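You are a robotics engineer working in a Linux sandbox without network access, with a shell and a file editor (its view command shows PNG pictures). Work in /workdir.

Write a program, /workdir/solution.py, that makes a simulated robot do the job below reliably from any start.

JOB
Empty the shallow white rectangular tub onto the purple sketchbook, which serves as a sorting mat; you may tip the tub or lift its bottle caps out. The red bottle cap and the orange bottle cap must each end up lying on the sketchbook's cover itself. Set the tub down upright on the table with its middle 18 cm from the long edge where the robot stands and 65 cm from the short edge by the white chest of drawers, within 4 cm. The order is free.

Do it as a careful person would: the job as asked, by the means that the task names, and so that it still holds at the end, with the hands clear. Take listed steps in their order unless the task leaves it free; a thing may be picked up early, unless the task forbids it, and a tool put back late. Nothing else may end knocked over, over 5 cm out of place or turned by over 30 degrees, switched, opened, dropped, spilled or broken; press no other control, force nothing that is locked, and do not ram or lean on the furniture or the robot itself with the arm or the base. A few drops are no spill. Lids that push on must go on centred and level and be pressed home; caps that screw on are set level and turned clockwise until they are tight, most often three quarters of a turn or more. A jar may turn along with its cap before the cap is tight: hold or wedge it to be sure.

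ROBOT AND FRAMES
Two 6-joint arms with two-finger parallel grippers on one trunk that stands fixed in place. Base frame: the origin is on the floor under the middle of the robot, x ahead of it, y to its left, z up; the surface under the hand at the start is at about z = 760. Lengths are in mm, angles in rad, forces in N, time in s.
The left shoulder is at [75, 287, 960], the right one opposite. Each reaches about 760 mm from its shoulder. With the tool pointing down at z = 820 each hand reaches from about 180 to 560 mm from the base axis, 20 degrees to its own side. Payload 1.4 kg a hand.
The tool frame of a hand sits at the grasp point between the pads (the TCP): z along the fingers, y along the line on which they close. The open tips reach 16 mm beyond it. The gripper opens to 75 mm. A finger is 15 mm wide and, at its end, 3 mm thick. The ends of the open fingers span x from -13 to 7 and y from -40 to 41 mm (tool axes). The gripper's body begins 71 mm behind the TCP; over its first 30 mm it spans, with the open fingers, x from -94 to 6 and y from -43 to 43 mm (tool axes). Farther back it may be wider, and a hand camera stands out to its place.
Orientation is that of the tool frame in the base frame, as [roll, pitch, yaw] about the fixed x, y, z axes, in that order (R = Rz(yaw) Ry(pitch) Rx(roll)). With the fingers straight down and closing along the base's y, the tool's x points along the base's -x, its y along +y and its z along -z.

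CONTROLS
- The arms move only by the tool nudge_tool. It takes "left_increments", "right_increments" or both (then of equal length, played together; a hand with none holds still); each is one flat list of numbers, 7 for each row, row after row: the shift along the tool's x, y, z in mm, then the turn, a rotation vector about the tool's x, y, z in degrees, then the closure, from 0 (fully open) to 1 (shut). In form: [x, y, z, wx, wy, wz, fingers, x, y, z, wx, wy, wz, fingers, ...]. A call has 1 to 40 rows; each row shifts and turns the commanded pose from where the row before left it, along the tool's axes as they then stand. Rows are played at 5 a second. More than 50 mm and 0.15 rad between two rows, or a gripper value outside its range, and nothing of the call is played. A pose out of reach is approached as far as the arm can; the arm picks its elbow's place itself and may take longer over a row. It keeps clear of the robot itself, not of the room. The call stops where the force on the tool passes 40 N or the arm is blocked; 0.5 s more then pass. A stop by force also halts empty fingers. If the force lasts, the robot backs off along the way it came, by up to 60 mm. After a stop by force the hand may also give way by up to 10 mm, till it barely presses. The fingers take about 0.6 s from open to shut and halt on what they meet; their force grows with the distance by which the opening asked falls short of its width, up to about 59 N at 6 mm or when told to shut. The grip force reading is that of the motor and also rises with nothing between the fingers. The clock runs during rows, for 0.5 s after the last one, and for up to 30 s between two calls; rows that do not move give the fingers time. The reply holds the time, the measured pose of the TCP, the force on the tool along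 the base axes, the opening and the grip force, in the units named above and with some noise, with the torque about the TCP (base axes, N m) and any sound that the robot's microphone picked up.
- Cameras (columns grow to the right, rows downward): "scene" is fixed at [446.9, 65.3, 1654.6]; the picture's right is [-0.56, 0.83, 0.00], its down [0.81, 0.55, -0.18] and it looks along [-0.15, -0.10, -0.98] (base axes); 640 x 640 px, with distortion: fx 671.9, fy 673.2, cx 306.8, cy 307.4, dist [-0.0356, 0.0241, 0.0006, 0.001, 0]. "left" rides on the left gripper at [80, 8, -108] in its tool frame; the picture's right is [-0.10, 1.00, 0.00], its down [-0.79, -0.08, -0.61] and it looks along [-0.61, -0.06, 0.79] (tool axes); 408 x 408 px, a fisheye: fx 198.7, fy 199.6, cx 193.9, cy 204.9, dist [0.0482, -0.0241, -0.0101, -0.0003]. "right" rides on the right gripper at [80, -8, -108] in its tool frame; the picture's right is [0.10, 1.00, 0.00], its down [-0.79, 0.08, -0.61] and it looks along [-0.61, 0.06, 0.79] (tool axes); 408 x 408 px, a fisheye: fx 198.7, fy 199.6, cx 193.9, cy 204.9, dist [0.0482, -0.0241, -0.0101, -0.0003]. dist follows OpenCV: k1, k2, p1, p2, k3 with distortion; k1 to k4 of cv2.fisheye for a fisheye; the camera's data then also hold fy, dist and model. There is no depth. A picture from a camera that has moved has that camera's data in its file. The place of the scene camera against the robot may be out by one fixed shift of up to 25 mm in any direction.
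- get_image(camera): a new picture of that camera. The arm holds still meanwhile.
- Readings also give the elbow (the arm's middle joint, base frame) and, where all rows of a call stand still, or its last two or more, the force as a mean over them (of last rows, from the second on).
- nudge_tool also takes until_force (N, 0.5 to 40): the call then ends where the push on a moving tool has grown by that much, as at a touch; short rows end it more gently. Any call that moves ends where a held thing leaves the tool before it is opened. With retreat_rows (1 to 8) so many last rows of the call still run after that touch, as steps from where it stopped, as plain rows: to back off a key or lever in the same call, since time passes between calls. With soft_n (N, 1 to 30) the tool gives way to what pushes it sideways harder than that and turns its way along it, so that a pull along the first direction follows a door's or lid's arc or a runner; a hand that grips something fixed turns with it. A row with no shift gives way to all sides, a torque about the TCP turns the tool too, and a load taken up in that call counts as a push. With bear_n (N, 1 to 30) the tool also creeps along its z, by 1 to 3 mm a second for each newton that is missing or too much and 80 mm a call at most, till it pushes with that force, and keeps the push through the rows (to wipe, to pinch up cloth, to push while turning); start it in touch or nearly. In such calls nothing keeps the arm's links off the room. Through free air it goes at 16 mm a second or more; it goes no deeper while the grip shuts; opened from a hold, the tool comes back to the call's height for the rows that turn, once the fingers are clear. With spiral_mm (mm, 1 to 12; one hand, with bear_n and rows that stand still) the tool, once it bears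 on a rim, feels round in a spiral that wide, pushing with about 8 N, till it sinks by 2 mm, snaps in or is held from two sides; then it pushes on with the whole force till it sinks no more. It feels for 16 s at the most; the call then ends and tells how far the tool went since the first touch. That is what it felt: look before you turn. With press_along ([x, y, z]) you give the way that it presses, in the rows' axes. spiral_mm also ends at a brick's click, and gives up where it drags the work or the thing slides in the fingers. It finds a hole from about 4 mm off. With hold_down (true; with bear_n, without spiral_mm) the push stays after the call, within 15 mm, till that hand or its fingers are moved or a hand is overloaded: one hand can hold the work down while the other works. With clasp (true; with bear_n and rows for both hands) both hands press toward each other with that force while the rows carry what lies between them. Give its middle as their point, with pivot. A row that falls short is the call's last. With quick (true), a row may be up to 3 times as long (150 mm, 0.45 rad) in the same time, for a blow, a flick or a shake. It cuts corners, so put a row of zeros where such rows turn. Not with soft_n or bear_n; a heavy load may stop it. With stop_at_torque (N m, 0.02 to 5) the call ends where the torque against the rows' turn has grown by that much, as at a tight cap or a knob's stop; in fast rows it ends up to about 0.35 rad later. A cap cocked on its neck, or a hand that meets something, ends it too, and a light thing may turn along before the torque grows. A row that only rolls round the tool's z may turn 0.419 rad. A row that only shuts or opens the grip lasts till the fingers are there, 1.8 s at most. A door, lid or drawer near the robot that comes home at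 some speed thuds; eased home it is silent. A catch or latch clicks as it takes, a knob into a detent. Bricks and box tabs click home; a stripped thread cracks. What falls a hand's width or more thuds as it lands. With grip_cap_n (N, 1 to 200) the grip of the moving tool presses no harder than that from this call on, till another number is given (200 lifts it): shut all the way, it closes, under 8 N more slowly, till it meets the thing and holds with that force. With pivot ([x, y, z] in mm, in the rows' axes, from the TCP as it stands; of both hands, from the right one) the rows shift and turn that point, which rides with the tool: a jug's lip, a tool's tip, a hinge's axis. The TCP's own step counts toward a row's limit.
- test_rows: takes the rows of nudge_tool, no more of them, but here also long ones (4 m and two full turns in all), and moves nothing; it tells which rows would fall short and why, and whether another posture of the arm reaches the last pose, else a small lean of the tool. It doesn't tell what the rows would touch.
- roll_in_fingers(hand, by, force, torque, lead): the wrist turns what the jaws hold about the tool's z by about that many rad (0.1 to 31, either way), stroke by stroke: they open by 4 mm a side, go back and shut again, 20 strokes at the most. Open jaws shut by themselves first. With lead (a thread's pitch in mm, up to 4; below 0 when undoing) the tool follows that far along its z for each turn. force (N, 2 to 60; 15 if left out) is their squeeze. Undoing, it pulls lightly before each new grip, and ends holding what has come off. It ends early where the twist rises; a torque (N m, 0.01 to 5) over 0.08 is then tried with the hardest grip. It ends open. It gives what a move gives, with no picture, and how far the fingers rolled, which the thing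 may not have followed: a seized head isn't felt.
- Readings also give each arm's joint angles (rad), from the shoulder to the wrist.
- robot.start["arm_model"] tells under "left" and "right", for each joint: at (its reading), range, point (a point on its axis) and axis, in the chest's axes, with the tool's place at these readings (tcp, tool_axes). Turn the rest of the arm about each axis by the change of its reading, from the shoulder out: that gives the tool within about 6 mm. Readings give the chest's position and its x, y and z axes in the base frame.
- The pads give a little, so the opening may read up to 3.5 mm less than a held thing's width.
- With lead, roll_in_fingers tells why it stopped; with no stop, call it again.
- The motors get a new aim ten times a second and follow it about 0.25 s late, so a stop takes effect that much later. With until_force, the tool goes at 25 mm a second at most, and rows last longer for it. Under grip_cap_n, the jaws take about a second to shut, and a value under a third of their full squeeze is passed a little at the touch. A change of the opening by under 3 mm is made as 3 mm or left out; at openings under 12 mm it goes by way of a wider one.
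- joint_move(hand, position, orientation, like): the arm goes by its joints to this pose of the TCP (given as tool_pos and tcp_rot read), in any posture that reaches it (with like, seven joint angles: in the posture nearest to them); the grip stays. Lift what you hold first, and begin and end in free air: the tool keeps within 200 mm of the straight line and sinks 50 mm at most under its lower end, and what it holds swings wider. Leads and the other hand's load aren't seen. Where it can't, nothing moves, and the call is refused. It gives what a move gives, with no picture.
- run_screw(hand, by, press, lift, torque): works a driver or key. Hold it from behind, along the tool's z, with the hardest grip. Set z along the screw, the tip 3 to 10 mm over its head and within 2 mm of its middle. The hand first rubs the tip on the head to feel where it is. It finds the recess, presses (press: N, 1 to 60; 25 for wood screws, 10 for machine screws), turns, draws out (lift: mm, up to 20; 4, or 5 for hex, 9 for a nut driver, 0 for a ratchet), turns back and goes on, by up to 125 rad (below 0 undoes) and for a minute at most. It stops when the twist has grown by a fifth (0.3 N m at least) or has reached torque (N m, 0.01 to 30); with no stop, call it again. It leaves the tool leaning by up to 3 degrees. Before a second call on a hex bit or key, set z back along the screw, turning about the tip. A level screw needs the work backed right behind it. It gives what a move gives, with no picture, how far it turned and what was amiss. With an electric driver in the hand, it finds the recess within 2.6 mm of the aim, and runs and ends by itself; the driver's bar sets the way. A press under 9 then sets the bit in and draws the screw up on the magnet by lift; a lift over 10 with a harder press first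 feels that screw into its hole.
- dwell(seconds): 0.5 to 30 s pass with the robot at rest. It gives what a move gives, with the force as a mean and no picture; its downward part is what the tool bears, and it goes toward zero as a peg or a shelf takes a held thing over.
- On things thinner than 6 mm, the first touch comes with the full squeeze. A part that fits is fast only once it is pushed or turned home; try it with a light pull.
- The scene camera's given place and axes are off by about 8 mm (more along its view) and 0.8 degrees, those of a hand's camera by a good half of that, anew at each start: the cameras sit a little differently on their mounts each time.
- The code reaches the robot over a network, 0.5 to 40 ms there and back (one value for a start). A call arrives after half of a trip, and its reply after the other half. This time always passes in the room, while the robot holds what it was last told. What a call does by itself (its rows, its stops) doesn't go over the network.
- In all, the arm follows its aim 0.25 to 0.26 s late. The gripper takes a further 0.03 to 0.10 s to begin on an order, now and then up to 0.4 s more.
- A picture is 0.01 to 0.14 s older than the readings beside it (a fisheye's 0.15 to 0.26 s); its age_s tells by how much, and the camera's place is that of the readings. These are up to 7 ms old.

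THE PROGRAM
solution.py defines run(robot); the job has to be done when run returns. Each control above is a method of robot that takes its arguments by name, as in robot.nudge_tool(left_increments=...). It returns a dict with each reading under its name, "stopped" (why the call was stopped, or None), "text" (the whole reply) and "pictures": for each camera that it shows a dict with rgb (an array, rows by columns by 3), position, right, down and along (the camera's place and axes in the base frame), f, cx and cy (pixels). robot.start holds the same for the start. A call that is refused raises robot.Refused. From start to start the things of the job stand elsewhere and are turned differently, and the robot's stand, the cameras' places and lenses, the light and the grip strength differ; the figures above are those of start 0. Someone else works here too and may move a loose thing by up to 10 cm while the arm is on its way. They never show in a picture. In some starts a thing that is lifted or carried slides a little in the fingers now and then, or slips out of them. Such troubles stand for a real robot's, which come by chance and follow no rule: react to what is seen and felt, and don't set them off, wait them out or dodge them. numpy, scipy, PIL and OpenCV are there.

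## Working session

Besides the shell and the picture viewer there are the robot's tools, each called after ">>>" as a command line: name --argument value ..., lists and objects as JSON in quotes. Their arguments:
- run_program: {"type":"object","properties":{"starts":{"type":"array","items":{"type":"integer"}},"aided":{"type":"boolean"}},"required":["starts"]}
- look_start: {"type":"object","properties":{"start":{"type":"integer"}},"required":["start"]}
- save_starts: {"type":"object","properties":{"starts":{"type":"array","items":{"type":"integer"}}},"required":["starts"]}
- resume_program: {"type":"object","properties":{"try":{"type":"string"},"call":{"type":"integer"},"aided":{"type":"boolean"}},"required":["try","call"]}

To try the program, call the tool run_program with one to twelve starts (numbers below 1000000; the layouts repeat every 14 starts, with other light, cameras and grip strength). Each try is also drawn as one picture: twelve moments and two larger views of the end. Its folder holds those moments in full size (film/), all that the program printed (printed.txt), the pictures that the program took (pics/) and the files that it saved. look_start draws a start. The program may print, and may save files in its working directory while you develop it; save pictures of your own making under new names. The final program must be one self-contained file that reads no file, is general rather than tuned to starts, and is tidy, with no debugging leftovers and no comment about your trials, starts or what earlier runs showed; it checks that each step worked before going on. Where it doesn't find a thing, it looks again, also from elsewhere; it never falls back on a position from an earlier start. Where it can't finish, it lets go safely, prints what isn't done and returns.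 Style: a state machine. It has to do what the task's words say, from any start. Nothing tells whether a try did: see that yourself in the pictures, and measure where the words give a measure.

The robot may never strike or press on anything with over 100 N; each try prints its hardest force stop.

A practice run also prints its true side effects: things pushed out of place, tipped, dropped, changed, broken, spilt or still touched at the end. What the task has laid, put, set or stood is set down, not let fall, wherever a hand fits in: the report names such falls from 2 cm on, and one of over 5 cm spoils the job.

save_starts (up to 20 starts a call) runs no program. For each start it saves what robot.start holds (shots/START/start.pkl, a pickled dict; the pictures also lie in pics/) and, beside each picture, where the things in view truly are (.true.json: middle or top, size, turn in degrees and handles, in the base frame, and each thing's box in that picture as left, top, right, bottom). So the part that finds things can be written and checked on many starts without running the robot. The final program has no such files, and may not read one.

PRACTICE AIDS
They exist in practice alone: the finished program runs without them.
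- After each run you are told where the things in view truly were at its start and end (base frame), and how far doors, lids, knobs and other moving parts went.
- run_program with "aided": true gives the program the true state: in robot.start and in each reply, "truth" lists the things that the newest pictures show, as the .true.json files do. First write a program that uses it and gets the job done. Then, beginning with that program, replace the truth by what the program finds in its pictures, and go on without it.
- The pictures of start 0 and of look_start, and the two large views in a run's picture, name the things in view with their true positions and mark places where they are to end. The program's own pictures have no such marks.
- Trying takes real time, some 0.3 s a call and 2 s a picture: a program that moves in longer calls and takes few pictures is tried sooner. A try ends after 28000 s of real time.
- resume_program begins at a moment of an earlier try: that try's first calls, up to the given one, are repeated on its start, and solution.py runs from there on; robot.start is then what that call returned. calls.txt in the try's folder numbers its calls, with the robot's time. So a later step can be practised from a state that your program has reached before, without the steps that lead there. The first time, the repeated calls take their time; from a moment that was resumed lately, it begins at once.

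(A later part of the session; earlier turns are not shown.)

```bash
cd /workdir && sed -n 420,800p dev/main.py
```

```text
        self.at = np.array(model["at"])[used]
        self.low, self.high = (np.array(model["range"])[used] + [0.1, -0.1]).T
        self.low[2] = 0.55              # the elbow stays bent
        self.points = np.array(model["point"])[used] @ chest.T + origin
        self.axes = np.array(model["axis"])[used] @ chest.T
        self.position = chest @ model["tcp"] + origin
        self.rotation = chest @ np.array(model["tool_axes"]).T

    def bearing(self, xy):
        return np.arctan2(xy[1] - self.points[0, 1], xy[0] - self.points[0, 0])

    def reaches(self, position, rotation):
        if min(position[0], (position + rotation @ CAMERA)[0]) < CLEAR_OF_TRUNK:
            return False
        angles = self.at.copy()
        for _ in range(25):
            spin, offset, axes, points = np.eye(3), np.zeros(3), [], []
            for point, axis, change in zip(self.points, self.axes, angles - self.at):
                axes.append(spin @ axis)
                points.append(spin @ point + offset)
                spin = spin @ turn(axis * change)
                offset = points[-1] - spin @ point
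            tcp = spin @ self.position + offset
            error = np.r_[position - tcp, 200 * turn_vector(rotation @ (spin @ self.rotation).T)]
            if np.linalg.norm(error) < 1:
                return True
            jacobian = np.vstack([np.cross(axes, tcp - np.array(points)).T, 200 * np.array(axes).T])
            step = np.linalg.solve(jacobian.T @ jacobian + 100 * np.eye(6), jacobian.T @ error)
            angles = np.clip(angles + step / max(1, np.abs(step).max() / 0.5), self.low, self.high)
        return False


class Arm:
    """One arm. Its poses are the motors' readings, corrected by the tilt and the height that
    its camera last showed."""

    def __init__(self, robot, side):
        self.robot, self.side = robot, side
        self.outward = 1 if side == "left" else -1
        self.chain = Chain(robot.start, side)
        self.tilt, self.rise = np.zeros(3), 0.0
        self.camera_offset = np.zeros(3)
        self.closure = 0.0
        self.read(robot.start)
        self.aim_here()

    def read(self, reply):
        self.read_position = np.array(reply[f"{self.side}_tool_pos"], float)
        self.read_rotation = Rotation.from_euler("xyz", reply[f"{self.side}_tcp_rot"]).as_matrix()
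        self.opening = reply[f"{self.side}_opening"]

    def aim_here(self):
        self.aim_position, self.aim_rotation = self.read_position, self.read_rotation

    @property
    def position(self):
        return self.read_position + self.rise * UP

    @property
    def rotation(self):
        return turn(self.tilt) @ self.read_rotation

    @property
    def pad(self):
        return self.position + self.rotation @ PAD

    @property
    def tip_height(self):
        return (self.position + self.rotation @ FINGERTIP)[2]

    def reaches(self, position, rotation):
        return self.chain.reaches(position - self.rise * UP, turn(-self.tilt) @ rotation)

    def play(self, rows, **options):
        for first in range(0, len(rows), 40):
            flat = [float(v) for row in rows[first:first + 40] for v in (*row, self.closure)]
            reply = self.robot.nudge_tool(**{f"{self.side}_increments": flat}, **options)
            self.read(reply)
            dbg("      ", self.side[0], "aim", self.aim_position.round(1), "read-aim", (self.read_position - self.aim_position).round(1), "tip", round(self.tip_height, 1), "open", self.opening, "F", reply[f"{self.side}_contact_force"])  # DBG
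            if reply["stopped"]:
                self.aim_here()
                raise Setback(reply["stopped"])

    def nudge(self, shift, spin=np.zeros(3), speed=SLOW):
        """Shift the aim (base axes) and turn it (tool axes), then come to rest."""
        count = int(np.ceil(max(1, np.linalg.norm(shift) / (ROW_TIME * speed), np.linalg.norm(spin) / ROW_TURN)))
        rows = []
        for _ in range(count):
            rows.append(np.r_[shift @ self.aim_rotation, np.degrees(spin)] / count)
            self.aim_rotation = self.aim_rotation @ turn(spin / count)
        self.aim_position = self.aim_position + shift
        self.play(rows + [np.zeros(6)])

    def move(self, position, rotation=None, speed=SLOW):
        wanted = self.aim_rotation if rotation is None else turn(-self.tilt) @ rotation
        self.nudge(position - self.rise * UP - self.aim_position,
                   turn_vector(self.aim_rotation.T @ wanted), speed)
        if np.linalg.norm(self.position - position) > 25:
            self.aim_here()
            raise Setback(f"the {self.side} hand fell short of {position.round()}")

    def settle(self, position, within=1.5):
        """Work off what friction leaves of the way to a place."""
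        for _ in range(4):
            error = position - self.position
            lead = self.aim_position + error - (position - self.rise * UP)
            if np.linalg.norm(error) < within or np.linalg.norm(lead) > 16:
                return
            self.nudge(error)

    def lift(self, tip_height):
        """Go straight up until the fingertips are at least this high."""
        if self.tip_height < tip_height:
            goal = self.position + (tip_height - self.tip_height) * UP
            self.move(goal)
            self.settle(goal, within=3)

    def touch_down(self, drop):
        """Go down until the tool rests lightly on something that lies about `drop` below it."""
        expected = self.read_position[2] - drop
        self.nudge((expected - 4 - self.aim_position[2]) * UP, speed=GENTLE)
        while self.read_position[2] > expected - 20:
            before = self.read_position[2]
            if before - self.aim_position[2] > 20:
                break
            self.nudge(-4 * UP, speed=GENTLE)
            if before - self.read_position[2] < 1.2 and self.read_position[2] - self.aim_position[2] > 10:
                break
        self.nudge(max(0.0, self.read_position[2] - self.aim_position[2] - 5) * UP)

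    def open_to(self, opening):
        self.closure = 1 - min(opening, FULL_OPENING) / FULL_OPENING
        self.play([np.zeros(6)] * 2)

    def shut(self, force):
        self.closure = 1.0
        self.play([np.zeros(6)] * 4, grip_cap_n=force)

    def park(self, place=PARKING[0]):
        goal = np.array(place) * [1, self.outward, 1]
        if np.linalg.norm(self.position - goal) > 20:
            self.lift(TRAVEL_Z)
            self.move(goal, tool_rotation(0, 0), FAST)

    def view(self):
        picture = self.robot.get_image(camera=self.side)["pictures"][self.side]
        view = View(picture, self.read_rotation @ self.camera_offset, self.read_position)
        return view.corrected(self.tilt, self.rise)

    def calibrate(self):
        """Find where the camera sits from where it sees the open fingertips."""
        view = self.view()
        tips = [self.position + self.rotation @ (FINGERTIP + [0, side * (self.opening / 2 + 2), 0])
                for side in (-1, 1)]
        pixels = [view.fingertip(view.pixels(tip)) for tip in tips]
        if any(pixel is None for pixel in pixels):
            return False
        across = np.array([np.eye(3) - np.outer(ray, ray) for ray in view.rays(pixels)])
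        sides = np.concatenate([a @ (tip - view.position) for a, tip in zip(across, tips)])
        offset = np.linalg.lstsq(np.vstack(across), sides, rcond=None)[0]
        if np.abs(np.vstack(across) @ offset - sides).max() > 1.5 or np.linalg.norm(offset) > 25:
            return False
        self.camera_offset = self.camera_offset + offset @ self.rotation
        return True


# ---------------------------------------------------------------------------- the job

@dataclass(frozen=True)
class Hold:
    """A way to hold the hand at a place."""
    arm: Arm
    xy: np.ndarray
    yaw: float
    lean: float
    opening: float

    @property
    def rotation(self):
        return tool_rotation(self.yaw, self.lean)

    def position(self, tip_height):
        """The TCP's place with the pads over xy and the fingertips at this height."""
        pad, tip = self.rotation @ PAD, self.rotation @ FINGERTIP
        return at_height(self.xy - pad[:2], tip_height - tip[2])

    def reachable(self):
        return all(self.arm.reaches(self.position(z), self.rotation) for z in (HOVER_Z, TABLE_Z))

    def clearance(self, tip_height, things):
        """The least gap between the hand and these things, the tub being hollow."""
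        points = self.position(tip_height) + hand_points(self.opening) @ self.rotation.T
        gaps = [ROOM]
        for thing in things:
            distance = thing.distance(points[points[:, 2] < thing.top + 4])
            within = thing.shape is TUB and thing.distance(self.xy) < 0
            gaps.extend(-distance - TUB_WALL if within else distance)
        return min(gaps)

    def hidden(self, cap, things):
        """How much of a cap's width these things hide from the hovering hand's camera."""
        camera = self.position(HOVER_Z) + self.rotation @ CAMERA
        middle = at_height(cap.xy, cap.base + cap.shape.height / 2)
        gaps = [thing.room(meet_level(camera, middle - camera, thing.top), cap.xy)
                for thing in things if thing.top > middle[2]]
        return np.clip(cap.shape.width / 2 - min(gaps, default=np.inf), 0, cap.shape.width)


def cheapest_reachable(costed_holds):
    return next((hold for _, hold in sorted(costed_holds, key=lambda pair: pair[0]) if hold.reachable()), None)


class State(Enum):
    CALIBRATE = auto()
    MEASURE_TABLE = auto()
    SURVEY = auto()
    APPROACH_CAP = auto()
    DRAG_CAP = auto()
    GRIP_CAP = auto()
    CARRY_CAP = auto()
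    LAY_CAP = auto()
    APPROACH_TUB = auto()
    GRIP_TUB = auto()
    CARRY_TUB = auto()
    SET_TUB = auto()
    LET_GO = auto()
    FINISH = auto()


class Job:
    """The state machine. Each state is the method of its name, which returns the next state or
    raises Setback; a setback leads through LET_GO to a new survey."""

    def __init__(self, robot):
        self.robot = robot
        self.left, self.right = self.arms = Arm(robot, "left"), Arm(robot, "right")
        self.things = {}                    # where each thing was last seen
        self.missing = set(SHAPES)          # what the last survey didn't find
        self.scene_shift = np.zeros(2)      # from the scene camera's places to the hands'
        self.scene_tub = None
        self.goal = None
        self.tries = {shape: 0 for shape in (TUB, *CAPS)}
        self.target = None                  # the shape that is being moved
        self.hold = None
        self.carried_at = None              # how far the held thing's foot is below the fingertips
        self.destination = None             # where the tub is being taken
        self.pinch = None                   # the view and the tub when the fingers shut on it
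        self.setbacks = 0

    def run(self):
        state = State.CALIBRATE
        while state is not State.FINISH:
            try:
                dbg("--", state.name)  # DBG
                state = getattr(self, state.name.lower())()
            except (Setback, self.robot.Refused) as trouble:
                print(f"{state.name}: {trouble}")
                self.setbacks += 1
                stuck = state is State.LET_GO and self.setbacks > MAX_SETBACKS
                state = State.FINISH if stuck else State.LET_GO
        self.report()

    # -- finding things

    def floor_at(self, xy):
        """The height of what a cap would lie on at this place."""
        for shape, height in ((TUB, TUB_WALL), (BOOK, BOOK.height)):
            if shape in self.things and self.things[shape].distance(xy) < 0:
                return TABLE_Z + height
        return TABLE_Z

    def spots(self, view, shape):
        """Rough poses of a thing, the likelier first. A hand's camera seeks it much as it was;
        the tub is first sought round the caps, since other things are as white."""
        last, yaws = self.things.get(shape), np.radians(np.arange(0, 180, 5))
        tracked = last is not None and view.hand is not None and shape not in self.missing
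        if shape is TUB:
            last = last or next((self.things[cap] for cap in CAPS if cap in self.things), None)
        areas = [(last.xy, 140)] if last else []
        if tracked:
            yaws = last.yaw + np.radians(np.arange(-30, 31, 5))
        else:
            areas.append((WORK_AREA, 150 if shape is TUB else 500))
        for around, radius in areas:
            if not shape.is_round:
                yield view.search(shape, TABLE_Z, around, radius, yaws)
            elif tracked:
                yield replace(last, xy=view.search(shape, last.base, around, radius).xy)
            else:
                xy = view.search(shape, self.floor_at(around), around, radius).xy
                yield view.attitude(view.search(shape, self.floor_at(xy), xy, 40))

    def measure(self, view, shapes):
        """Note the poses of those of these things that a view shows; returns their shapes."""
        found = set()
        for shape in shapes:
            for rough in self.spots(view, shape):
                thing, _ = view.fit(rough)
                if view.confirms(thing):
                    self.things[shape] = thing
                    found.add(shape)
                    break
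        dbg("   measured", view.hand is not None, [(s.name, self.things[s].xy.round(1).tolist(), round(np.degrees(self.things[s].yaw)), self.things[s].base, "SIDE" * self.things[s].on_side) for s in shapes if s in found], np.degrees(view.tilt).round(1), round(view.rise, 1))  # DBG
        return found

    def true_view(self, arm):
        """A hand's view, with the tilt and the height at which the tub or the sketchbook,
        whichever is nearer, shows in its true shape. The arm is corrected likewise.
        Only the tub, from right above, tells the height."""
        view = arm.view()
        near = {shape: self.things[shape].distance(arm.pad) for shape in (TUB, BOOK) if shape in self.things}
        for shape in sorted(near, key=near.get):
            free = 3 if shape is TUB and near[TUB] < 20 and arm.tip_height < HOVER_Z + 20 else 2
            trials = [view.corrected(tilt, arm.rise) for tilt in TRIAL_TILTS]
            fits = [trial.fit(next(self.spots(trial, shape)), free) for trial in trials]
            fits = [(trial.support(thing), trial) for thing, trial in fits if trial.confirms(thing)]
            if fits:
                _, view = max(fits, key=lambda fit: fit[0])
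                arm.tilt, arm.rise = view.tilt, view.rise
                break
        return view

    def look(self, arm, shapes):
        """Measure things with a hand's camera. The tub also ties the scene camera to the hands."""
        found = self.measure(self.true_view(arm), shapes)
        if TUB in found and self.scene_tub is not None:
            change = self.things[TUB].xy - self.scene_tub
            if np.linalg.norm(self.scene_shift + change) < 45:
                self.scene_shift = self.scene_shift + change
                for shape in self.things.keys() - found:
                    self.things[shape] = replace(self.things[shape], xy=self.things[shape].xy + change)
        self.scene_tub = None
        return found

    def look_from_above(self):
        view = View(self.robot.get_image(camera="scene")["pictures"]["scene"], at_height(self.scene_shift, 0.0))
        if TUB not in self.things:
            self.measure(view, CAPS)
        found = self.measure(view, SHAPES)
        self.scene_tub = self.things[TUB].xy if TUB in found else None
        return found

    def others(self, shape):
        return [thing for thing in self.things.values() if thing.shape is not shape]

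    def near(self, xy):
        return [shape for shape in SHAPES if shape in self.things and self.things[shape].distance(xy) < 55]

    def on_cover(self, shape):
        if self.missing & {shape, BOOK}:
            return False
        cap = self.things[shape]
        return (self.things[BOOK].distance(cap.xy) < -shape.width / 2 - 2
                and all(other.distance(cap.xy) > 8 for other in self.others(shape) if other.shape is not BOOK))

    def tub_error(self):
        return np.inf if TUB in self.missing or self.goal is None else apart(self.things[TUB].xy, self.goal)

    # -- planning

    def choose_target(self):
        """The caps go first; but the tub makes way for one that lies beside it or can't be had."""
        waits = {}
        for shape in CAPS:
            if not (self.missing & {shape, BOOK} or self.on_cover(shape)):
                beside = TUB in self.things and 0 < self.things[TUB].distance(self.things[shape].xy) < 45
                waits[shape] = 3 if beside else 0
        if TUB not in self.missing and self.tub_error() > TUB_TOLERANCE:
            waits[TUB] = 2.5
        return min((shape for shape in waits if self.tries[shape] < MAX_TRIES),
                   key=lambda shape: waits[shape] + self.tries[shape], default=None)

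    def laying_room(self, xy):
        """The gap that the cap would keep at these places from the cover's edge and other things."""
        gaps = [-thing.distance(xy) if thing.shape is BOOK else thing.distance(xy) - 8
                for thing in self.others(self.target)]
        return np.min(gaps, axis=0) - self.target.width / 2

    def plan_laying(self, arm, lean, leans=()):
        """A hold over a free place well within the cover, if need be with one of `leans`."""
        book, options = self.things[BOOK], []
```

```bash
cd /workdir && sed -n 800,1200p dev/main.py
```

```text
        book, options = self.things[BOOK], []
        obstacles = [thing for thing in self.others(self.target) if thing.shape is not BOOK]
        places = (book.xy + square_grid(BOOK.length / 2, 16) @ book.axes).reshape(-1, 2)
        for xy, room in zip(places, self.laying_room(places)):
            for new_lean in {lean, *leans} if room > 8 else ():
                hold = Hold(arm, xy, arm.chain.bearing(xy), new_lean, self.target.width + RELEASE_GAP)
                clearance = hold.clearance(book.top, obstacles)
                if clearance > 5:
                    options.append((0.2 * apart(xy, arm.chain.points[0]) - min(room, 28) - 2 * min(room, 18)
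                                    - clearance + 150 * abs(new_lean - lean), hold))
        return cheapest_reachable(options)

    def plan_relay(self, arm, lean):
        """A hold over a free place on the table from which the other arm can take the cap."""
        options = []
        for xy in (self.goal + [-20, 120] + square_grid(100, 25)).reshape(-1, 2):
            room = min(thing.distance(xy) for thing in self.others(self.target))
            if room > 50 and abs(xy[0] - self.goal[0]) < 70:
                options.append((abs(xy[1]) - min(room, 80),
                                Hold(arm, xy, arm.chain.bearing(xy), lean, self.target.width + RELEASE_GAP)))
        return cheapest_reachable(options)

    def cap_clearance(self, hold):
        cap = self.things[self.target]
        depth = cap.base if hold.opening else cap.top
        return hold.clearance(depth, [thing for thing in self.others(self.target) if thing.top > depth])

    def plan_cap_grip(self):
        """A hold on the cap that shows it to the camera, leaves room round the fingers and suits
        the laying as well. Each new try prefers another side."""
        cap, options = self.things[self.target], []
        aside = (-0.9, 0.0, 0.9)[self.tries[self.target] % 3]
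        for arm, lean in product(self.arms, LEANS):
            laying = self.plan_laying(arm, lean)
            margin = -self.things[BOOK].distance(laying.xy) if laying else 0
            cost = 30 * abs(lean - BEST_LEAN) - 0.8 * min(margin, 40) + (60 if arm is self.right and not laying else 0)
            for (yaw, span), gap in product(cap.spans(), (6, 9, 12)):
                hold = Hold(arm, cap.xy, yaw, lean, span + 2 * gap)
                room = min(self.cap_clearance(hold), gap)
                if room > -2:
                    options.append((cost + 8 * abs(yaw - arm.chain.bearing(cap.xy) - aside) - 6 * min(room, 9)
                                    - 0.3 * gap + 0.5 * span + 2 * hold.hidden(cap, self.others(self.target)), hold))
        return cheapest_reachable(options)

    def plan_cap_drag(self):
        """A hold with the shut fingers on top of the cap."""
        cap, options = self.things[self.target], []
        for arm, lean, yaw in product(self.arms, LEANS, YAWS):
            hold = Hold(arm, cap.xy, yaw, lean, 0.0)
            options.append((30 * abs(lean - BEST_LEAN) + 8 * abs(yaw - arm.chain.bearing(cap.xy))
                            - 6 * self.cap_clearance(hold) + 2 * hold.hidden(cap, self.others(self.target)), hold))
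        return cheapest_reachable(options)

    def wall_hold(self, arm, wall, yaw, lean):
        """A hold on the middle of the wall that faces the direction `wall`, nearest to `yaw`."""
        tub = self.things[TUB]
        quarter = round((wall - tub.yaw) / (np.pi / 2))
        facing = tub.yaw + quarter * np.pi / 2
        half = (TUB.width if quarter % 2 else TUB.length) / 2 - TUB_WALL / 2
        along = facing + np.pi / 2
        along += np.pi * round((yaw - along) / np.pi)
        return Hold(arm, tub.xy + half * heading(facing), along, lean, PINCH_OPENING)

    def plan_tub_grip(self):
        """A hold on a wall and where it can take the tub: to the goal, or else halfway."""
        tub = self.things[TUB]
        for share in (1.0, 0.5):
            way, options = share * (self.goal - tub.xy), []
            for arm, quarter, aside, lean in product(self.arms, range(4), (-0.8, 0.8), LEANS):
                bearing = arm.chain.bearing(tub.xy)
                hold = self.wall_hold(arm, tub.yaw + quarter * np.pi / 2, bearing + aside, lean)
                there = replace(hold, xy=hold.xy + way)
                clearance = min(h.clearance(PINCH_Z, self.others(TUB)) for h in (hold, there))
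                if clearance > 2 and there.reachable():
                    options.append((30 * abs(lean - BEST_LEAN) + 8 * abs(hold.yaw - bearing) - 2 * clearance
                                    + 0.1 * apart(hold.xy, tub.xy) + 0.05 * apart(there.xy, arm.chain.points[0]), hold))
            hold = cheapest_reachable(options)
            if hold:
                return hold, tub.xy + way
        return None, None

    def plan_tub_way(self, start):
        """The places by which the tub's middle goes: straight, or round the sketchbook."""
        tub, end = self.things[TUB], self.destination
        body = (square_grid(1, 0.25).reshape(-1, 2) * [TUB.length / 2, TUB.width / 2]) @ tub.axes

        def room(via):
            places = np.vstack([np.linspace(start, via, 10), np.linspace(via, end, 10)])[:, None] + body
            return min(ROOM, *(thing.distance(places).min() for thing in self.others(TUB)))

        nearer = min(start[0], end[0])
        vias = [(start + end) / 2, np.array([start[0], end[1]]), np.array([end[0], start[1]]),
                np.array([nearer - 25, (start[1] + end[1]) / 2])]
        return max(vias, key=lambda via: round(room(via) / 3)), end

    # -- the states

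    def calibrate(self):
        for arm in self.arms:
            arm.open_to(FULL_OPENING)
            for x, y in CALIBRATION_PLACES:
                arm.move(np.array([x, y * arm.outward, TRAVEL_Z + 20]), tool_rotation(0, 0), FAST)
                if arm.calibrate():
                    break
            else:
                print(f"the {arm.side} camera doesn't show its fingertips; its given place has to do")
        return State.MEASURE_TABLE

    def find_edge(self, arm, outward):
        """A place on the table edge facing `outward`, and the view; measured from close by."""
        for _ in range(6):
            view = arm.view()
            place = view.table_edge(outward, arm.position[:2])
            if place is None:
                xy = arm.position[:2] + 70 * heading(outward)
            else:
                xy = place - 25 * heading(outward)
            xy[0] = max(xy[0], CLEAR_OF_TRUNK + CAMERA[0] + 10)
            if place is not None and apart(xy, arm.position) < 25:
                return place
            arm.move(at_height(xy, TRAVEL_Z + 5), tool_rotation(0, 0), FAST)
        raise Setback("an edge of the table isn't to be seen")

    def measure_table(self):
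        short = self.find_edge(self.left, np.pi / 2)
        corner = self.find_edge(self.left, np.pi)
        self.right.move(at_height([self.right.position[0], short[1] - FROM_SHORT_EDGE], TRAVEL_Z + 5), speed=FAST)
        long = self.find_edge(self.right, np.pi)
        along = (corner - long) / apart(corner, long)
        inward = np.array([along[1], -along[0]])
        self.goal = long + FROM_LONG_EDGE * inward + ((short - long) @ along - FROM_SHORT_EDGE) * along
        print(f"the tub's place is at {self.goal.round()}")
        return State.SURVEY

    def survey(self):
        self.missing = set(SHAPES)
        for place in PARKING:
            for arm in self.arms:
                arm.park(place)
            self.missing -= self.look_from_above()
            if not self.missing:
                break
        for arm, place in product(self.arms, LOOKOUTS):
            if self.missing:
                arm.park(place)
                self.missing -= self.look(arm, [shape for shape in SHAPES if shape in self.missing])
                arm.park()
        self.target, self.hold = self.choose_target(), None
        if self.target is None:
            return State.FINISH
        self.tries[self.target] += 1
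        return State.APPROACH_TUB if self.target is TUB else State.APPROACH_CAP

    def hover(self, hold):
        """Bring a hand over a hold, the other one being out of the way."""
        if hold is None:
            raise Setback(f"no hand can take the {self.target.name} where it is")
        if self.hold is not None and self.hold.arm is not hold.arm:
            self.hold.arm.park()
        self.hold = hold
        dbg("   hold", hold.arm.side, hold.xy.round(), round(np.degrees(hold.yaw)), round(np.degrees(hold.lean)), hold.opening)  # DBG
        hold.arm.move(hold.position(HOVER_Z), hold.rotation, FAST)
        if abs(hold.arm.opening - hold.opening) > 3:
            hold.arm.open_to(hold.opening)
        if self.target not in self.look(hold.arm, self.near(hold.xy)):
            raise Setback(f"the {self.target.name} isn't under the hand")
        return self.things[self.target]

    def approach_cap(self):
        for _ in range(4):
            cap = self.hover(self.plan_cap_grip() or self.plan_cap_drag())
            hold = replace(self.hold, xy=cap.xy)
            if apart(cap.xy, self.hold.xy) < 15 and self.cap_clearance(hold) > -2 and hold.reachable():
                self.hold = hold
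                return State.GRIP_CAP if hold.opening else State.DRAG_CAP
        raise Setback(f"the hand doesn't get over the {self.target.name}")

    def cap_offset(self, arm):
        """Measure the cap between the open fingers; returns the way from the pads to it."""
        view, last = arm.view(), self.things[self.target]
        cap, _ = view.fit(last)
        if len(view.outline(cap, 2.0)[0]) < 20 or apart(cap.xy, last.xy) > 18:
            raise Setback(f"the {cap.shape.name} isn't between the fingers")
        self.things[cap.shape] = cap
        return cap.xy - arm.pad[:2]

    def descend(self, tip_height):
        """Line the hand up over its hold and go straight down."""
        hold, arm = self.hold, self.hold.arm
        arm.move(hold.position(HOVER_Z - 8), hold.rotation)
        arm.settle(hold.position(HOVER_Z - 12), within=3)
        arm.move(hold.position(tip_height))

    def drag_cap(self):
        """Draw a cap that is hemmed in out into the open, with the fingertips on its top."""
        arm, cap = self.hold.arm, self.things[self.target]
        self.descend(cap.top + 6)
        arm.nudge(at_height(self.cap_offset(arm), 0.0))
        arm.touch_down(arm.tip_height - cap.top)
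        ways = np.array([DRAG * heading(angle) for angle in np.radians(np.arange(0, 360, 15))])
        rooms = sum(np.min([thing.room(cap.xy + share * ways, cap.xy) for thing in self.others(self.target)], axis=0)
                    for share in (0.3, 1.0))
        arm.nudge(at_height(ways[np.argmax(rooms)], 0.0), speed=GENTLE)
        arm.lift(HOVER_Z)
        return State.SURVEY

    def grip_cap(self):
        arm, cap = self.hold.arm, self.things[self.target]
        self.descend(cap.top)
        offset = self.cap_offset(arm)
        for again in range(3):
            if again:
                arm.nudge(16 * UP)
            arm.nudge(at_height(offset, 0.0))
            arm.touch_down(arm.tip_height - cap.base)
            if arm.tip_height > cap.base + 8:
                raise Setback(f"the fingers don't get down beside the {cap.shape.name}")
            off = arm.tip_height - cap.base  # DBG
            arm.rise += cap.base - arm.tip_height
            offset = self.cap_offset(arm)
            dbg("touch", round(off, 1), "offset", (at_height(offset, 0) @ arm.rotation).round(1))  # DBG
            if abs(offset @ heading(self.hold.yaw)) < 4:
                break
        arm.shut(CAP_GRIP)
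        self.carried_at = 0.0
        self.check_cap_held()
        return State.CARRY_CAP

    def check_cap_held(self):
        spans = [span for _, span in self.things[self.target].spans()]
        if not min(spans) - 8 < self.hold.arm.opening < max(spans) + 4:
            raise Setback(f"the {self.target.name} isn't in the fingers")

    def carry_cap(self):
        """Bring the cap over the cover or, if that is out of this arm's reach, to the other arm."""
        arm = self.hold.arm
        arm.lift(CARRY_Z)
        self.check_cap_held()
        for _ in range(4):
            laying = self.plan_laying(arm, self.hold.lean, LEANS)
            self.hold = laying or self.plan_relay(arm, self.hold.lean) or self.hold
            dbg("   laying", bool(laying), self.hold.xy.round(), round(np.degrees(self.hold.yaw)), round(np.degrees(self.hold.lean)))  # DBG
            arm.move(self.hold.position(CARRY_Z), self.hold.rotation, CARRYING)
            self.check_cap_held()
            if laying is None:
                return State.LAY_CAP
            arm.settle(laying.position(CARRY_Z), within=4)
            planned = self.laying_room(laying.xy)
            if BOOK not in self.look(arm, [shape for shape in self.near(laying.xy) if shape is not self.target]):
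                self.look_from_above()
            elif self.laying_room(arm.pad[:2]) > min(planned - 5, 13):
                return State.LAY_CAP
        raise Setback("no place on the cover is under the hand")

    def lay_cap(self):
        arm = self.hold.arm
        self.check_cap_held()
        floor = self.floor_at(arm.pad)
        arm.touch_down(arm.tip_height - floor)
        dbg("laid", self.target.name, arm.pad.round(), "touch", round(arm.tip_height - floor, 1), "margin", -self.things[BOOK].distance(arm.pad).round())  # DBG
        self.things[self.target] = Thing(self.target, arm.pad[:2], base=floor)
        self.release(self.target.width + RELEASE_GAP)
        return State.SURVEY

    def release(self, opening):
        self.hold.arm.open_to(opening)
        self.carried_at = None
        self.hold.arm.lift(HOVER_Z)

    def approach_tub(self):
        for _ in range(4):
            planned, self.destination = self.plan_tub_grip()
            before = self.things[TUB]
            tub = self.hover(planned)
            if self.tub_error() < TUB_TOLERANCE - 5:
                return State.SURVEY
            wall = np.arctan2(*(planned.xy - before.xy)[::-1])
            hold = self.wall_hold(planned.arm, wall, planned.yaw, planned.lean)
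            if apart(hold.xy, planned.xy) < 20 and abs(hold.yaw - planned.yaw) < 0.15 and hold.reachable():
                self.hold = hold
                return State.GRIP_TUB
        raise Setback("the hand doesn't get over the tub's wall")

    def grip_tub(self):
        hold, arm = self.hold, self.hold.arm
        self.descend(PINCH_Z)
        arm.settle(hold.position(PINCH_Z), within=2)
        if arm.tip_height > PINCH_Z + 6:
            raise Setback("the fingers don't get down beside the tub's wall")
        self.carried_at = arm.tip_height - TABLE_Z
        arm.shut(TUB_GRIP)
        if arm.opening > TUB_WALL + 4:
            raise Setback("the fingers don't shut on the tub's wall")
        view = arm.view()
        tub, _ = view.fit(self.things[TUB])
        dbg("pinch", arm.opening, round(self.carried_at, 1), tub.xy.round(), np.round(view.agreement(tub), 2), round(tub.distance(arm.pad), 1))  # DBG
        if not view.confirms(tub) or abs(tub.distance(arm.pad)) > 10:
            raise Setback("the tub's wall isn't between the fingers")
        self.things[TUB], self.pinch = tub, (view, tub)
        return State.CARRY_TUB

    def check_tub_held(self):
        """A tub that is held fast shows in the hand's camera just as it did at the pinch."""
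        then, tub = self.pinch
        now = self.hold.arm.view()
        now.position, now.axes = then.position, then.axes
        dbg("held", np.round(now.agreement(tub), 2), np.round(then.agreement(tub), 2), round(self.hold.arm.tip_height - TABLE_Z - self.carried_at, 1))  # DBG
        if now.agreement(tub)[1] > then.agreement(tub)[1] + 0.1:
            raise Setback("the tub has slid in the fingers")

    def carry_tub(self):
        arm, start = self.hold.arm, self.things[TUB].xy
        standing = arm.position
        arm.lift(arm.tip_height + TUB_LIFT)
        for xy in self.plan_tub_way(start):
            self.check_tub_held()
            arm.move(standing + at_height(xy - start, TUB_LIFT), speed=CARRYING)
            self.things[TUB] = replace(self.things[TUB], xy=xy)
        return State.SET_TUB

    def set_tub(self):
        arm = self.hold.arm
        arm.touch_down(arm.tip_height - self.carried_at - TABLE_Z)
        dbg("set", round(arm.tip_height - self.carried_at - TABLE_Z, 1))  # DBG
        self.release(PINCH_OPENING)
        self.look(arm, (TUB,))
        return State.SURVEY

    def let_go(self):
        """Set down whatever a hand still holds, open it and take the hands away."""
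        if self.carried_at is not None:
            arm = self.hold.arm
            floor = self.floor_at(arm.pad) if self.target.is_round else TABLE_Z
            drop, self.carried_at = arm.tip_height - self.carried_at - floor, None
            if self.target is TUB or arm.opening > 4:
                arm.touch_down(drop)
        for arm in self.arms:
            if arm.closure == 1:
                arm.open_to(arm.opening + (PINCH_OPENING if self.target is TUB else RELEASE_GAP))
            arm.park()
        if self.setbacks > MAX_SETBACKS:
            return State.FINISH
        return State.CALIBRATE if self.goal is None else State.SURVEY

    def report(self):
        undone = [f"the {shape.name} isn't seen lying on the sketchbook" for shape in CAPS if not self.on_cover(shape)]
        if self.tub_error() > 40:
            undone.append("the tub isn't seen at its place")
        print("NOT DONE: " + "; ".join(undone) if undone else
              f"done: both caps lie on the sketchbook, the tub stands {self.tub_error():.0f} mm from its place")


def run(robot):
    Job(robot).run()
```

```bash
cd /workdir && cat /tmp/s.py; echo ----; cat dev/test.sh dev/build.sh dev/sum.sh; echo ----; cat dev/debug_tail.py; echo ----; cat dev/mischief2.py; ls; ls runs 2>/dev/null | tail -30
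```

```text
import pickle,glob,re,numpy as np
rows=[]
for f in sorted(glob.glob('runs/0[01]*/dbg.txt')):
    if re.search('00[2-7]',f): continue
    prev={}; state=''
    for l in open(f):
        m=re.match(r' *(\d+) +([\d.]+) +([lr]) aim \[(.*?)\] read-aim \[(.*?)\] tip ([\d.]+)',l)
        if '-- ' in l: state=l.split('-- ')[1].strip()
        if not m: continue
        aim=np.array(m[4].split(),float); d=np.array(m[5].split(),float); s=m[3]
        if s in prev:
            pa,pd=prev[s]; sh=aim-pa; n=np.linalg.norm(sh); mv=aim+d-pa-pd
            reach=np.hypot(aim[0]-60,aim[1]-(300 if s=='l' else -300))
            if 3<n<25 and float(m[6])>785: rows.append((n,mv@sh/n,reach,f,m[1],state,sh.round(),mv.round()))
        prev[s]=aim,d
a=np.array([r[:3] for r in rows])
for lo,hi in((0,400),(400,480),(480,540),(540,700)):
    for n0,n1 in((3,6),(6,12),(12,25)):
        q=a[(a[:,2]>=lo)&(a[:,2]<hi)&(a[:,0]>=n0)&(a[:,0]<n1)]
        if len(q): print(lo,hi,n0,n1,len(q),np.percentile(q[:,1]/q[:,0],[0,10,50,90,100]).round(2))
print([r[2:] for r in rows if r[1]-r[0]>8][:14])
----
#!/bin/bash
cd /workdir; (cat dev/main.py dev/debug_tail.py dev/mischief2.py; echo "$1") > solution.py; python3 -c "import solution" && echo ok
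#!/bin/bash
cd /workdir
if [ "$1" = final ]; then grep -v '# DBG$' dev/main.py > solution.py; else cat dev/main.py dev/debug_tail.py > solution.py; fi
python3 -c "import ast;ast.parse(open('solution.py').read())" && echo built
#!/bin/bash
cd /workdir; for r in "$@"; do echo == $r; grep -E 'PRINT|MISCH|hold|measured True|touch|DRAG|STOP|SIDE' runs/$r/dbg.txt | sed -e "s/('tub'[^)]*)/T/; s/('sketchbook'[^)]*)/B/; s/ cap'//g; s/, '')/)/g" | cut -c1-150 | grep -v 'True \[\]'; done
----


import pickle as _pickle
_LOG, _LINES, _T = [], [], [0.0, 0]


def dbg(*words):
    _LINES.append(f"{_T[1]:3d} {_T[0]:6.1f} " + " ".join(str(w) for w in words))


class _Logged:
    def __init__(self, robot):
        self._robot, self.start, self.Refused = robot, robot.start, robot.Refused
        _LOG.append(("start", {}, robot.start))

    def __getattr__(self, name):
        def call(**kw):
            reply = getattr(self._robot, name)(**kw)
            _LOG.append((name, kw, reply))
            _T[1] += 1
            _T[0] = reply.get("time_s", _T[0])
            if reply.get("stopped"):
                dbg("STOPPED", reply["stopped"])
            for line in reply.get("text", "").splitlines():
                if "sound" in line or "heard" in line:
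                    dbg("TEXT", line)
            return reply
        return call


_print = print


def print(*words):
    dbg("PRINT", *words)
    _print(*words)


def run(robot):
    np.set_printoptions(suppress=True, linewidth=200)
    try:
        Job(_Logged(robot)).run()
    finally:
        _pickle.dump(_LOG, open("log.pkl", "wb"))
        open("dbg.txt", "w").write("\n".join(_LINES) + "\n")
----


class _Mischief(Job):
    """Test harness: lets caps fall at chosen places, or falsifies what the job believes."""
    def __init__(self, robot):
        super().__init__(robot)
        self.rng = np.random.default_rng(int(abs(robot.start["pictures"]["scene"]["position"][0]) * 1000) + SEED)
        self.drops, self.lies, self.pushes, self.tub_first = list(DROPS), list(LIES), PUSH, TUB_FIRST

    def choose_target(self):
        if self.tub_first:
            self.tub_first = False
            return TUB
        return super().choose_target()

    def carry_cap(self):
        if self.drops:
            where, arm, tub, book = self.drops.pop(0), self.hold.arm, self.things[TUB], self.things[BOOK]
            arm.lift(CARRY_Z)
            sign = self.rng.choice([-1, 1], 2)
            if where == "corner":
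                xy = tub.xy + (sign * [75 - 19, 52.5 - 19]) @ tub.axes
            elif where == "wall":
                xy = tub.xy + (sign * [self.rng.uniform(0, 40), 52.5 - self.rng.uniform(4, 14)]) @ tub.axes
            elif where == "here":
                xy = arm.pad[:2] + self.rng.uniform(-8, 8, 2)
            else:
                xy = self.plan_laying(arm, self.hold.lean, LEANS).xy
                if where == "way":
                    xy = xy + self.rng.uniform(0.1, 0.7) * (arm.pad[:2] - xy)
            arm.move(replace(self.hold, xy=xy).position(CARRY_Z), speed=CARRYING)
            dbg("MISCHIEF drop", where, xy.round())
            arm.open_to(arm.opening + 14)
            arm.shut(CAP_GRIP)
        return super().carry_cap()

    def survey(self):
        if self.pushes is not None:
            self.missing -= self.look_from_above()
            for a in self.arms:
                a.park()
            self.look_from_above()
            arm, way, self.pushes, book = self.left, np.array(self.pushes, float), None, self.things[BOOK]
            for dy in range(0, 80, 5):
                start = book.xy + [0, dy]
                while book.distance(start) < 24:
                    start = start - [2, 0]
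                hold = Hold(arm, start, -0.3, np.radians(35), 0.0)
                if self.things[TUB].distance(start) > 5 and hold.clearance(TABLE_Z + 4, [self.things[TUB]]) > 6:
                    break
            arm.open_to(0)
            arm.move(hold.position(HOVER_Z), hold.rotation, FAST)
            arm.touch_down(arm.tip_height - TABLE_Z)
            arm.nudge(at_height(way, 0.0) * 0.5 - 3 * UP, speed=GENTLE)
            way = way * 0.5
            arm.nudge(at_height(way, 0.0), speed=GENTLE)
            arm.nudge(at_height(-0.3 * way, 5.0))
            arm.lift(HOVER_Z)
            dbg("MISCHIEF pushed")
        state = super().survey()
        if self.lies and state is not State.FINISH:
            shapes = self.lies.pop(0)
            way = self.rng.uniform(60, 100) * heading(self.rng.uniform(0, 6.3))
            for shape in shapes:
                self.things[shape] = replace(self.things[shape], xy=self.things[shape].xy + way,
                                             yaw=self.things[shape].yaw + self.rng.uniform(-.3, .3))
            if TUB in shapes:
                self.scene_tub = self.things[TUB].xy
            dbg("MISCHIEF lie", [s.name for s in shapes], way.round())
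        return state


SEED, DROPS, LIES, PUSH, TUB_FIRST = 0, (), (), None, False


def run(robot):
    np.set_printoptions(suppress=True, linewidth=200)
    try:
        _Mischief(_Logged(robot)).run()
    finally:
        _pickle.dump(_LOG, open("log.pkl", "wb"))
        open("dbg.txt", "w").write("\n".join(_LINES) + "\n")

dev
pics
runs
shots
solution.py
start0
009_start6
010_start0
010_start10
010_start5
010_start8
011_start0
011_start10
011_start5
011_start8
012_start0
012_start5
012_start8
013_start1
013_start11
013_start2
013_start7
014_start3
014_start6
014_start9
015_start12
015_start5
015_start8
016_start12
016_start5
016_start9
017_start1
017_start12
018_start12
018_start2
018_start8
```

```bash
cd /workdir && python3 /tmp/s.py; grep -n -A45 'CARRY_CAP' runs/018_start8/dbg.txt | head -120 | cut -c1-190
```

```text
0 400 3 6 176 [-0.16  0.13  1.07  1.59  2.01]
0 400 6 12 324 [0.2  0.48 0.95 1.27 1.59]
0 400 12 25 54 [0.07 0.3  0.9  1.07 1.25]
400 480 3 6 115 [-0.14  0.01  0.69  1.63  2.79]
400 480 6 12 260 [0.06 0.52 0.98 1.37 2.27]
400 480 12 25 77 [0.22 0.6  0.98 1.17 1.49]
480 540 3 6 128 [-1.66  0.02  0.94  2.5   4.13]
480 540 6 12 189 [-0.18  0.61  1.27  2.28  3.6 ]
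480 540 12 25 113 [0.01 0.57 1.38 2.19 2.78]
540 700 3 6 41 [-0.17  0.14  1.15  2.23  3.29]
540 700 6 12 65 [-1.09  0.64  1.32  2.4   3.08]
540 700 12 25 61 [0.01 0.93 1.93 2.33 2.73]
[(np.float64(498.5080240076382), 'runs/008_start10/dbg.txt', '80', 'LAY_CAP', array([ 4., -0.,  8.]), array([ 7., -1., 16.])), (np.float64(512.5286333464697), 'runs/008_start11/dbg.txt', '50', 'LAY_CAP', array([ 3., -0.,  9.]), array([ 7., -1., 17.])), (np.float64(521.3938338722467), 'runs/008_start11/dbg.txt', '84', 'LAY_CAP', array([ 5., -1.,  7.]), array([11., -4., 23.])), (np.float64(514.4155227051377), 'runs/008_start11/dbg.txt', '85', 'LAY_CAP', array([ -6.,   4., -16.]), array([-12.,   6., -34.])), (np.float64(520.8617858895007), 'runs/008_start11/dbg.txt', '86', 'LAY_CAP', array([ 6., -3., 18.]), array([10., -4., 32.])), (np.float64(516.8930256832646), 'runs/008_start11/dbg.txt', '87', 'LAY_CAP', array([ -4.,   1., -14.]), array([ -6.,   3., -26.])), (np.float64(517.4938453740295), 'runs/008_start11/dbg.txt', '89', 'SURVEY', array([ 4., -1.,  7.]), array([ 6., -2., 16.])), (np.float64(527.8766617307494), 'runs/008_start12/dbg.txt', '55', 'SURVEY', array([11., -2.,  9.]), array([18., -5., 23.])), (np.float64(520.8442761517113), 'runs/008_start12/dbg.txt', '56', 'SURVEY', array([ -7.,   2., -15.]), array([-17.,   5., -33.])), (np.float64(504.10559409710976), 'runs/008_start13/dbg.txt', '52', 'LAY_CAP', array([-2.,  1., -4.]), array([ -6.,   2., -13.])), (np.float64(508.67656718193734), 'runs/008_start13/dbg.txt', '55', 'LAY_CAP', array([1., 0., 8.]), array([ 4., -1., 18.])), (np.float64(530.712963851459), 'runs/008_start13/dbg.txt', '81', 'LAY_CAP', array([-2.,  2., -6.]), array([ -6.,   3., -15.])), (np.float64(534.7675569815357), 'runs/008_start13/dbg.txt', '82', 'LAY_CAP', array([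 4., -1.,  9.]), array([ 6., -3., 18.])), (np.float64(531.8248771917313), 'runs/008_start13/dbg.txt', '83', 'LAY_CAP', array([-3.,  1., -9.]), array([ -9.,   3., -26.]))]
74: 65   78.0 -- CARRY_CAP
75- 66   79.5        l aim [ 454.3 -165.3  824.6] read-aim [-1.8  1.6 -8.1] tip 793.8 open 29.2 F [-2.0, 1.7, -1.3]
76- 67   80.5        l aim [ 456.1 -166.9  832.8] read-aim [ 0.7 -1.1  3.5] tip 813.7 open 29.2 F [-3.3, 3.9, -0.1]
77- 68   81.6        l aim [ 453.6 -164.2  821.1] read-aim [ -2.8   1.9 -10.2] tip 788.2 open 29.2 F [4.1, -3.8, -1.1]
78- 69   82.7        l aim [ 457.1 -167.2  834.8] read-aim [ 1.2 -2.  10.4] tip 822.6 open 29.2 F [-7.1, 7.0, 0.3]
79- 70   83.8        l aim [ 453.1 -163.3  814.2] read-aim [ -3.    2.3 -11.9] tip 779.6 open 29.2 F [5.8, -6.5, -1.3]
80- 70   83.8    laying True [555.  78.] -24 35
81- 71   88.0        l aim [548.9  80.6 824.7] read-aim [-3.2 -2.1 -7.7] tip 794.3 open 29.2 F [5.7, -3.3, -1.9]
82- 72   88.9        l aim [552.   82.6 832.3] read-aim [ -5.   -1.6 -11.7] tip 797.9 open 29.2 F [0.3, -0.1, -2.2]
83- 73   89.8        l aim [553.9  82.2 836.4] read-aim [ -4.5  -2.  -11.5] tip 802.2 open 29.2 F [0.2, -0.4, -3.6]
84- 74   89.8    measured True [('sketchbook', [610.6, 55.5], 2, 760.0, '')] [-2.6  2.1  0. ] -5.5
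85- 74   89.8 -- LAY_CAP
86- 75   92.5        l aim [553.9  82.2 791.7] read-aim [ 0.5 -3.6  7.5] tip 776.6 open 29.2 F [-0.9, 0.0, 1.6]
87- 76   93.4        l aim [553.9  82.2 787.7] read-aim [ 0.7 -3.6  8.4] tip 773.5 open 29.2 F [0.3, -1.0, 1.7]
88- 77   94.4        l aim [553.9  82.2 783.7] read-aim [ 1.6 -3.9 10. ] tip 771.1 open 29.2 F [-0.5, -1.7, 2.3]
89- 78   95.3        l aim [553.9  82.2 779.7] read-aim [ 2.8 -4.5 13.6] tip 770.8 open 29.2 F [-1.2, 0.1, 3.5]
90- 79   96.2        l aim [553.9  82.2 788.3] read-aim [ 3.  -4.3  5.8] tip 771.6 open 29.2 F [-1.6, -0.8, 0.6]
91- 79   96.2 laid red cap [563.  74. 779.] touch -1.4 margin 54.0
92- 80   97.3        l aim [553.9  82.2 788.3] read-aim [ 2.7 -6.2  6. ] tip 771.8 open 46.0 F [-0.3, -1.2, 1.4]
93- 81   99.1        l aim [556.6  76.  840.5] read-aim [ -2.8   0.9 -10.9] tip 806.9 open 46.2 F [-0.3, 0.0, -1.8]
94- 82  100.0        l aim [559.4  75.1 851.4] read-aim [ -3.1   0.4 -10.7] tip 818.0 open 46.2 F [-0.9, 0.3, -2.8]
95- 82  100.0 -- SURVEY
96- 83  103.3        l aim [260.  340.  955.5] read-aim [ 2.6 -2.3 -0.6] tip 933.3 open 46.2 F [2.8, -1.2, 0.4]
97- 84  103.3    measured False [('tub', [427.6, -43.5], 31, 760.0, ''), ('sketchbook', [621.7, 52.2], 3, 760.0, ''), ('red cap', [570.3, 68.4], 0, 773.0, ''), ('orange cap', [397.4, -78.6],
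98- 84  103.3 -- APPROACH_CAP
99- 84  103.3    hold left [397. -79.] -120 29 43
100- 85  111.0        l aim [400.3 -73.6 840.9] read-aim [1.3 1.4 3.5] tip 821.5 open 46.2 F [-5.3, 4.9, -0.8]
101- 86  112.0        l aim [400.3 -73.6 840.9] read-aim [1.5 1.  3.7] tip 821.7 open 43.2 F [-0.7, 0.5, 0.4]
102- 87  112.0    measured True [('tub', [429.3, -47.1], 29, 760.0, ''), ('orange cap', [398.2, -81.4], 0, 762.0, '')] [1.5 1.5 0. ] -3.3
103- 87  112.0 -- GRIP_CAP
104- 88  113.5        l aim [401.1 -76.4 830.7] read-aim [-4.8  1.2 -7.2] tip 802.8 open 43.2 F [1.7, -2.0, -1.0]
105- 89  114.5        l aim [405.9 -77.5 833.9] read-aim [-2.1 -0.2  0. ] tip 813.2 open 43.2 F [-4.6, 3.9, 0.0]
106- 90  115.4        l aim [403.2 -76.2 826.7] read-aim [-1.2 -0.1 -0.8] tip 805.2 open 43.2 F [-2.3, 1.6, 1.2]
107- 91  116.7        l aim [401.1 -76.4 799.7] read-aim [ 1.6 -1.8  6.5] tip 785.5 open 43.2 F [0.4, -0.4, 1.2]
108- 93  117.7        l aim [401.2 -72.4 799.7] read-aim [-0.6 -2.   2.3] tip 781.3 open 43.2 F [4.5, -4.5, 0.8]
109- 94  119.2        l aim [401.2 -72.4 778.7] read-aim [ 0.2 -2.7  6.4] tip 764.4 open 43.2 F [0.4, 0.2, 1.9]
110- 95  120.1        l aim [401.2 -72.4 774.7] read-aim [ 0.5 -2.8  7.4] tip 761.4 open 43.2 F [0.2, 0.3, 3.3]
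111- 96  121.1        l aim [401.2 -72.4 770.7] read-aim [ 0.6 -2.8 11.2] tip 761.2 open 43.2 F [0.4, -1.8, 3.2]
112- 97  122.0        l aim [401.2 -72.4 776.9] read-aim [ 0.6 -2.8  5.3] tip 761.5 open 43.2 F [-0.4, -0.7, 1.9]
113- 98  122.0 touch -0.5 offset [ 0.8  2.  -0.4]
114- 99  124.2        l aim [401.2 -72.4 776.9] read-aim [ 0.3 -2.9  5.4] tip 762.1 open 30.4 F [-0.3, -0.5, 1.4]
115: 99  124.2 -- CARRY_CAP
116-100  125.7        l aim [401.5 -75.3 822.2] read-aim [ -3.3   2.6 -11.6] tip 790.4 open 30.4 F [-0.8, -1.8, -1.7]
117-101  126.8        l aim [404.8 -77.9 833.8] read-aim [-1.6  1.  -6.4] tip 807.2 open 30.4 F [-3.6, 2.4, -1.2]
118-102  127.8        l aim [403.1 -76.3 828.6] read-aim [-1.  -0.  -5.4] tip 803.0 open 30.4 F [3.6, -2.9, -0.6]
119-102  127.8    laying True [639.  65.] -22 35
120-103  132.1        l aim [632.2  68.  821.9] read-aim [-0.8 -4.9  4.8] tip 806.8 open 30.4 F [-7.7, 3.6, -0.1]
121-104  133.0        l aim [633.   72.8 817.2] read-aim [ 0.2 -5.3  7.9] tip 805.2 open 30.4 F [0.3, -0.9, 2.0]
122-105  133.0    measured True [('sketchbook', [615.0, 58.3], 1, 760.0, ''), ('red cap', [569.1, 75.6], 0, 773.0, '')] [-1.7  1.2  0. ] -2.8
123-105  133.0 -- LAY_CAP
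124-106  135.1        l aim [633.   72.8 788.8] read-aim [-0.1 -4.1  8.2] tip 777.2 open 30.4 F [-1.1, 0.1, 0.2]
125-107  136.0        l aim [633.   72.8 784.8] read-aim [ 1.1 -4.6 10.7] tip 775.7 open 30.4 F [0.3, -0.7, 3.0]
126-108  137.0        l aim [633.   72.8 780.8] read-aim [ 2.5 -5.  14.7] tip 775.8 open 30.4 F [-0.2, -0.1, 2.6]
127-109  137.9        l aim [633.   72.8 790.5] read-aim [ 2.5 -5.   5.4] tip 776.2 open 30.4 F [0.1, 0.7, 1.4]
128-109  137.9 laid orange cap [642.  65. 784.] touch 3.2 margin 68.0
129-110  139.0        l aim [633.   72.8 790.5] read-aim [ 1.5 -4.4  4.8] tip 775.5 open 47.4 F [-1.7, -0.9, 0.6]
130-111  140.5        l aim [634.5  68.4 837.8] read-aim [ -3.8  -0.4 -14.4] tip 803.5 open 47.4 F [0.8, -0.2, -0.8]
131-112  141.7        l aim [638.3  68.8 852.1] read-aim [ 0.5 -2.9  4.9] tip 837.2 open 47.4 F [-8.3, 2.6, -0.7]
132-113  142.8        l aim [634.   71.3 832.9] read-aim [ -4.8  -1.3 -13. ] tip 800.0 open 47.4 F [12.1, -4.6, -0.4]
133-114  143.9        l aim [639.3  69.7 850.7] read-aim [ 0.8 -3.5  6.3] tip 837.3 open 47.4 F [-6.6, 2.6, -0.1]
134-115  145.0        l aim [633.7  71.9 831.5] read-aim [ -4.7  -1.3 -14. ] tip 797.6 open 47.4 F [8.8, -3.4, -1.7]
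135-115  145.0 -- SURVEY
136-116  146.0        l aim [629.   70.6 834.9] read-aim [ -2.6  -0.5 -10.3] tip 804.7 open 47.4 F [8.6, -3.1, -1.1]
137-117  146.9        l aim [631.6  71.1 845.2] read-aim [ -2.6  -0.5 -10.1] tip 815.2 open 47.4 F [-1.6, 0.2, -1.5]
138-118  150.4        l aim [260.  340.  952.8] read-aim [ 2.2 -2.7 -1.1] tip 932.9 open 47.4 F [3.5, -0.8, 0.4]
139-119  150.4    measured False [('tub', [434.1, -49.6], 32, 760.0, ''), ('sketchbook', [623.4, 48.5], 3, 760.0, ''), ('red cap', [572.0, 64.8], 0, 773.0, ''), ('orange cap', [644.6, 56.4],
140-119  150.4 -- APPROACH_TUB
141-119  150.4    hold right [407.  -6.] 32 15 34.0
142-120  155.3        r aim [404.5  -7.3 835.5] read-aim [-3.1 -0.5  1. ] tip 819.0 open 33.8 F [-3.1, -3.9, 0.0]
143-121  155.3    measured True [('tub', [425.5, -32.6], 29, 760.0, '')] [-2.1  0.8  0. ] -3.5
144-121  155.3 -- GRIP_TUB
145-122  157.2        r aim [397.7  11.  830.7] read-aim [-2.1 -1.5  1.4] tip 811.4 open 33.8 F [-3.8, -4.3, -0.7]
146-123  158.2        r aim [399.9  12.4 825.3] read-aim [-2.4 -0.7  1.6] tip 806.2 open 33.8 F [2.2, 1.6, 1.0]
147-124  159.5        r aim [397.7  11.  790.7] read-aim [0.4 1.8 4.9] tip 774.8 open 33.8 F [-1.9, -2.7, 2.4]
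148-125  160.4        r aim [397.4   9.1 785.8] read-aim [0.7 3.  5.8] tip 770.8 open 33.8 F [1.0, 0.5, 1.0]
149-126  163.1        r aim [397.4   9.1 785.8] read-aim [0.  2.5 4.6] tip 769.6 open 0.8 F [0.5, 0.4, 1.0]
150-127  163.1 pinch 0.8 10.8 [424. -32.] [0.86 0.02] -1.4
151-127  163.1 -- CARRY_TUB
152-128  164.6        r aim [397.4  11.6 810.4] read-aim [ -4.7  -4.  -12. ] tip 777.7 open 0.8 F [0.1, -0.6, -2.5]
153-129  165.7        r aim [402.1  15.6 822.4] read-aim [-3.2 -2.1 -8.3] tip 793.4 open 0.8 F [0.5, -1.5, -1.7]
154-130  166.6        r aim [400.6  13.7 818.7] read-aim [-1.9 -0.5 -5.7] tip 792.3 open 0.8 F [3.4, 2.8, -0.3]
155-131  167.5        r aim [399.3  12.1 816.1] read-aim [-3.3 -1.2 -7.3] tip 788.1 open 0.8 F [4.3, 3.7, -0.8]
156-132  167.5 held [0.86 0.01] [0.86 0.02] 17.3
157-133  169.5        r aim [414.5 -71.4 810.4] read-aim [-3.4 -0.1 -6.7] tip 783.0 open 0.8 F [3.8, 3.0, -1.6]
158-134  169.5 held [0.86 0.  ] [0.86 0.02] 12.2
159-135  171.5        r aim [ 431.6 -154.4  810.4] read-aim [-3.   0.5 -5.6] tip 784.1 open 0.8 F [4.0, 1.5, -1.7]
160-135  171.5 -- SET_TUB
```

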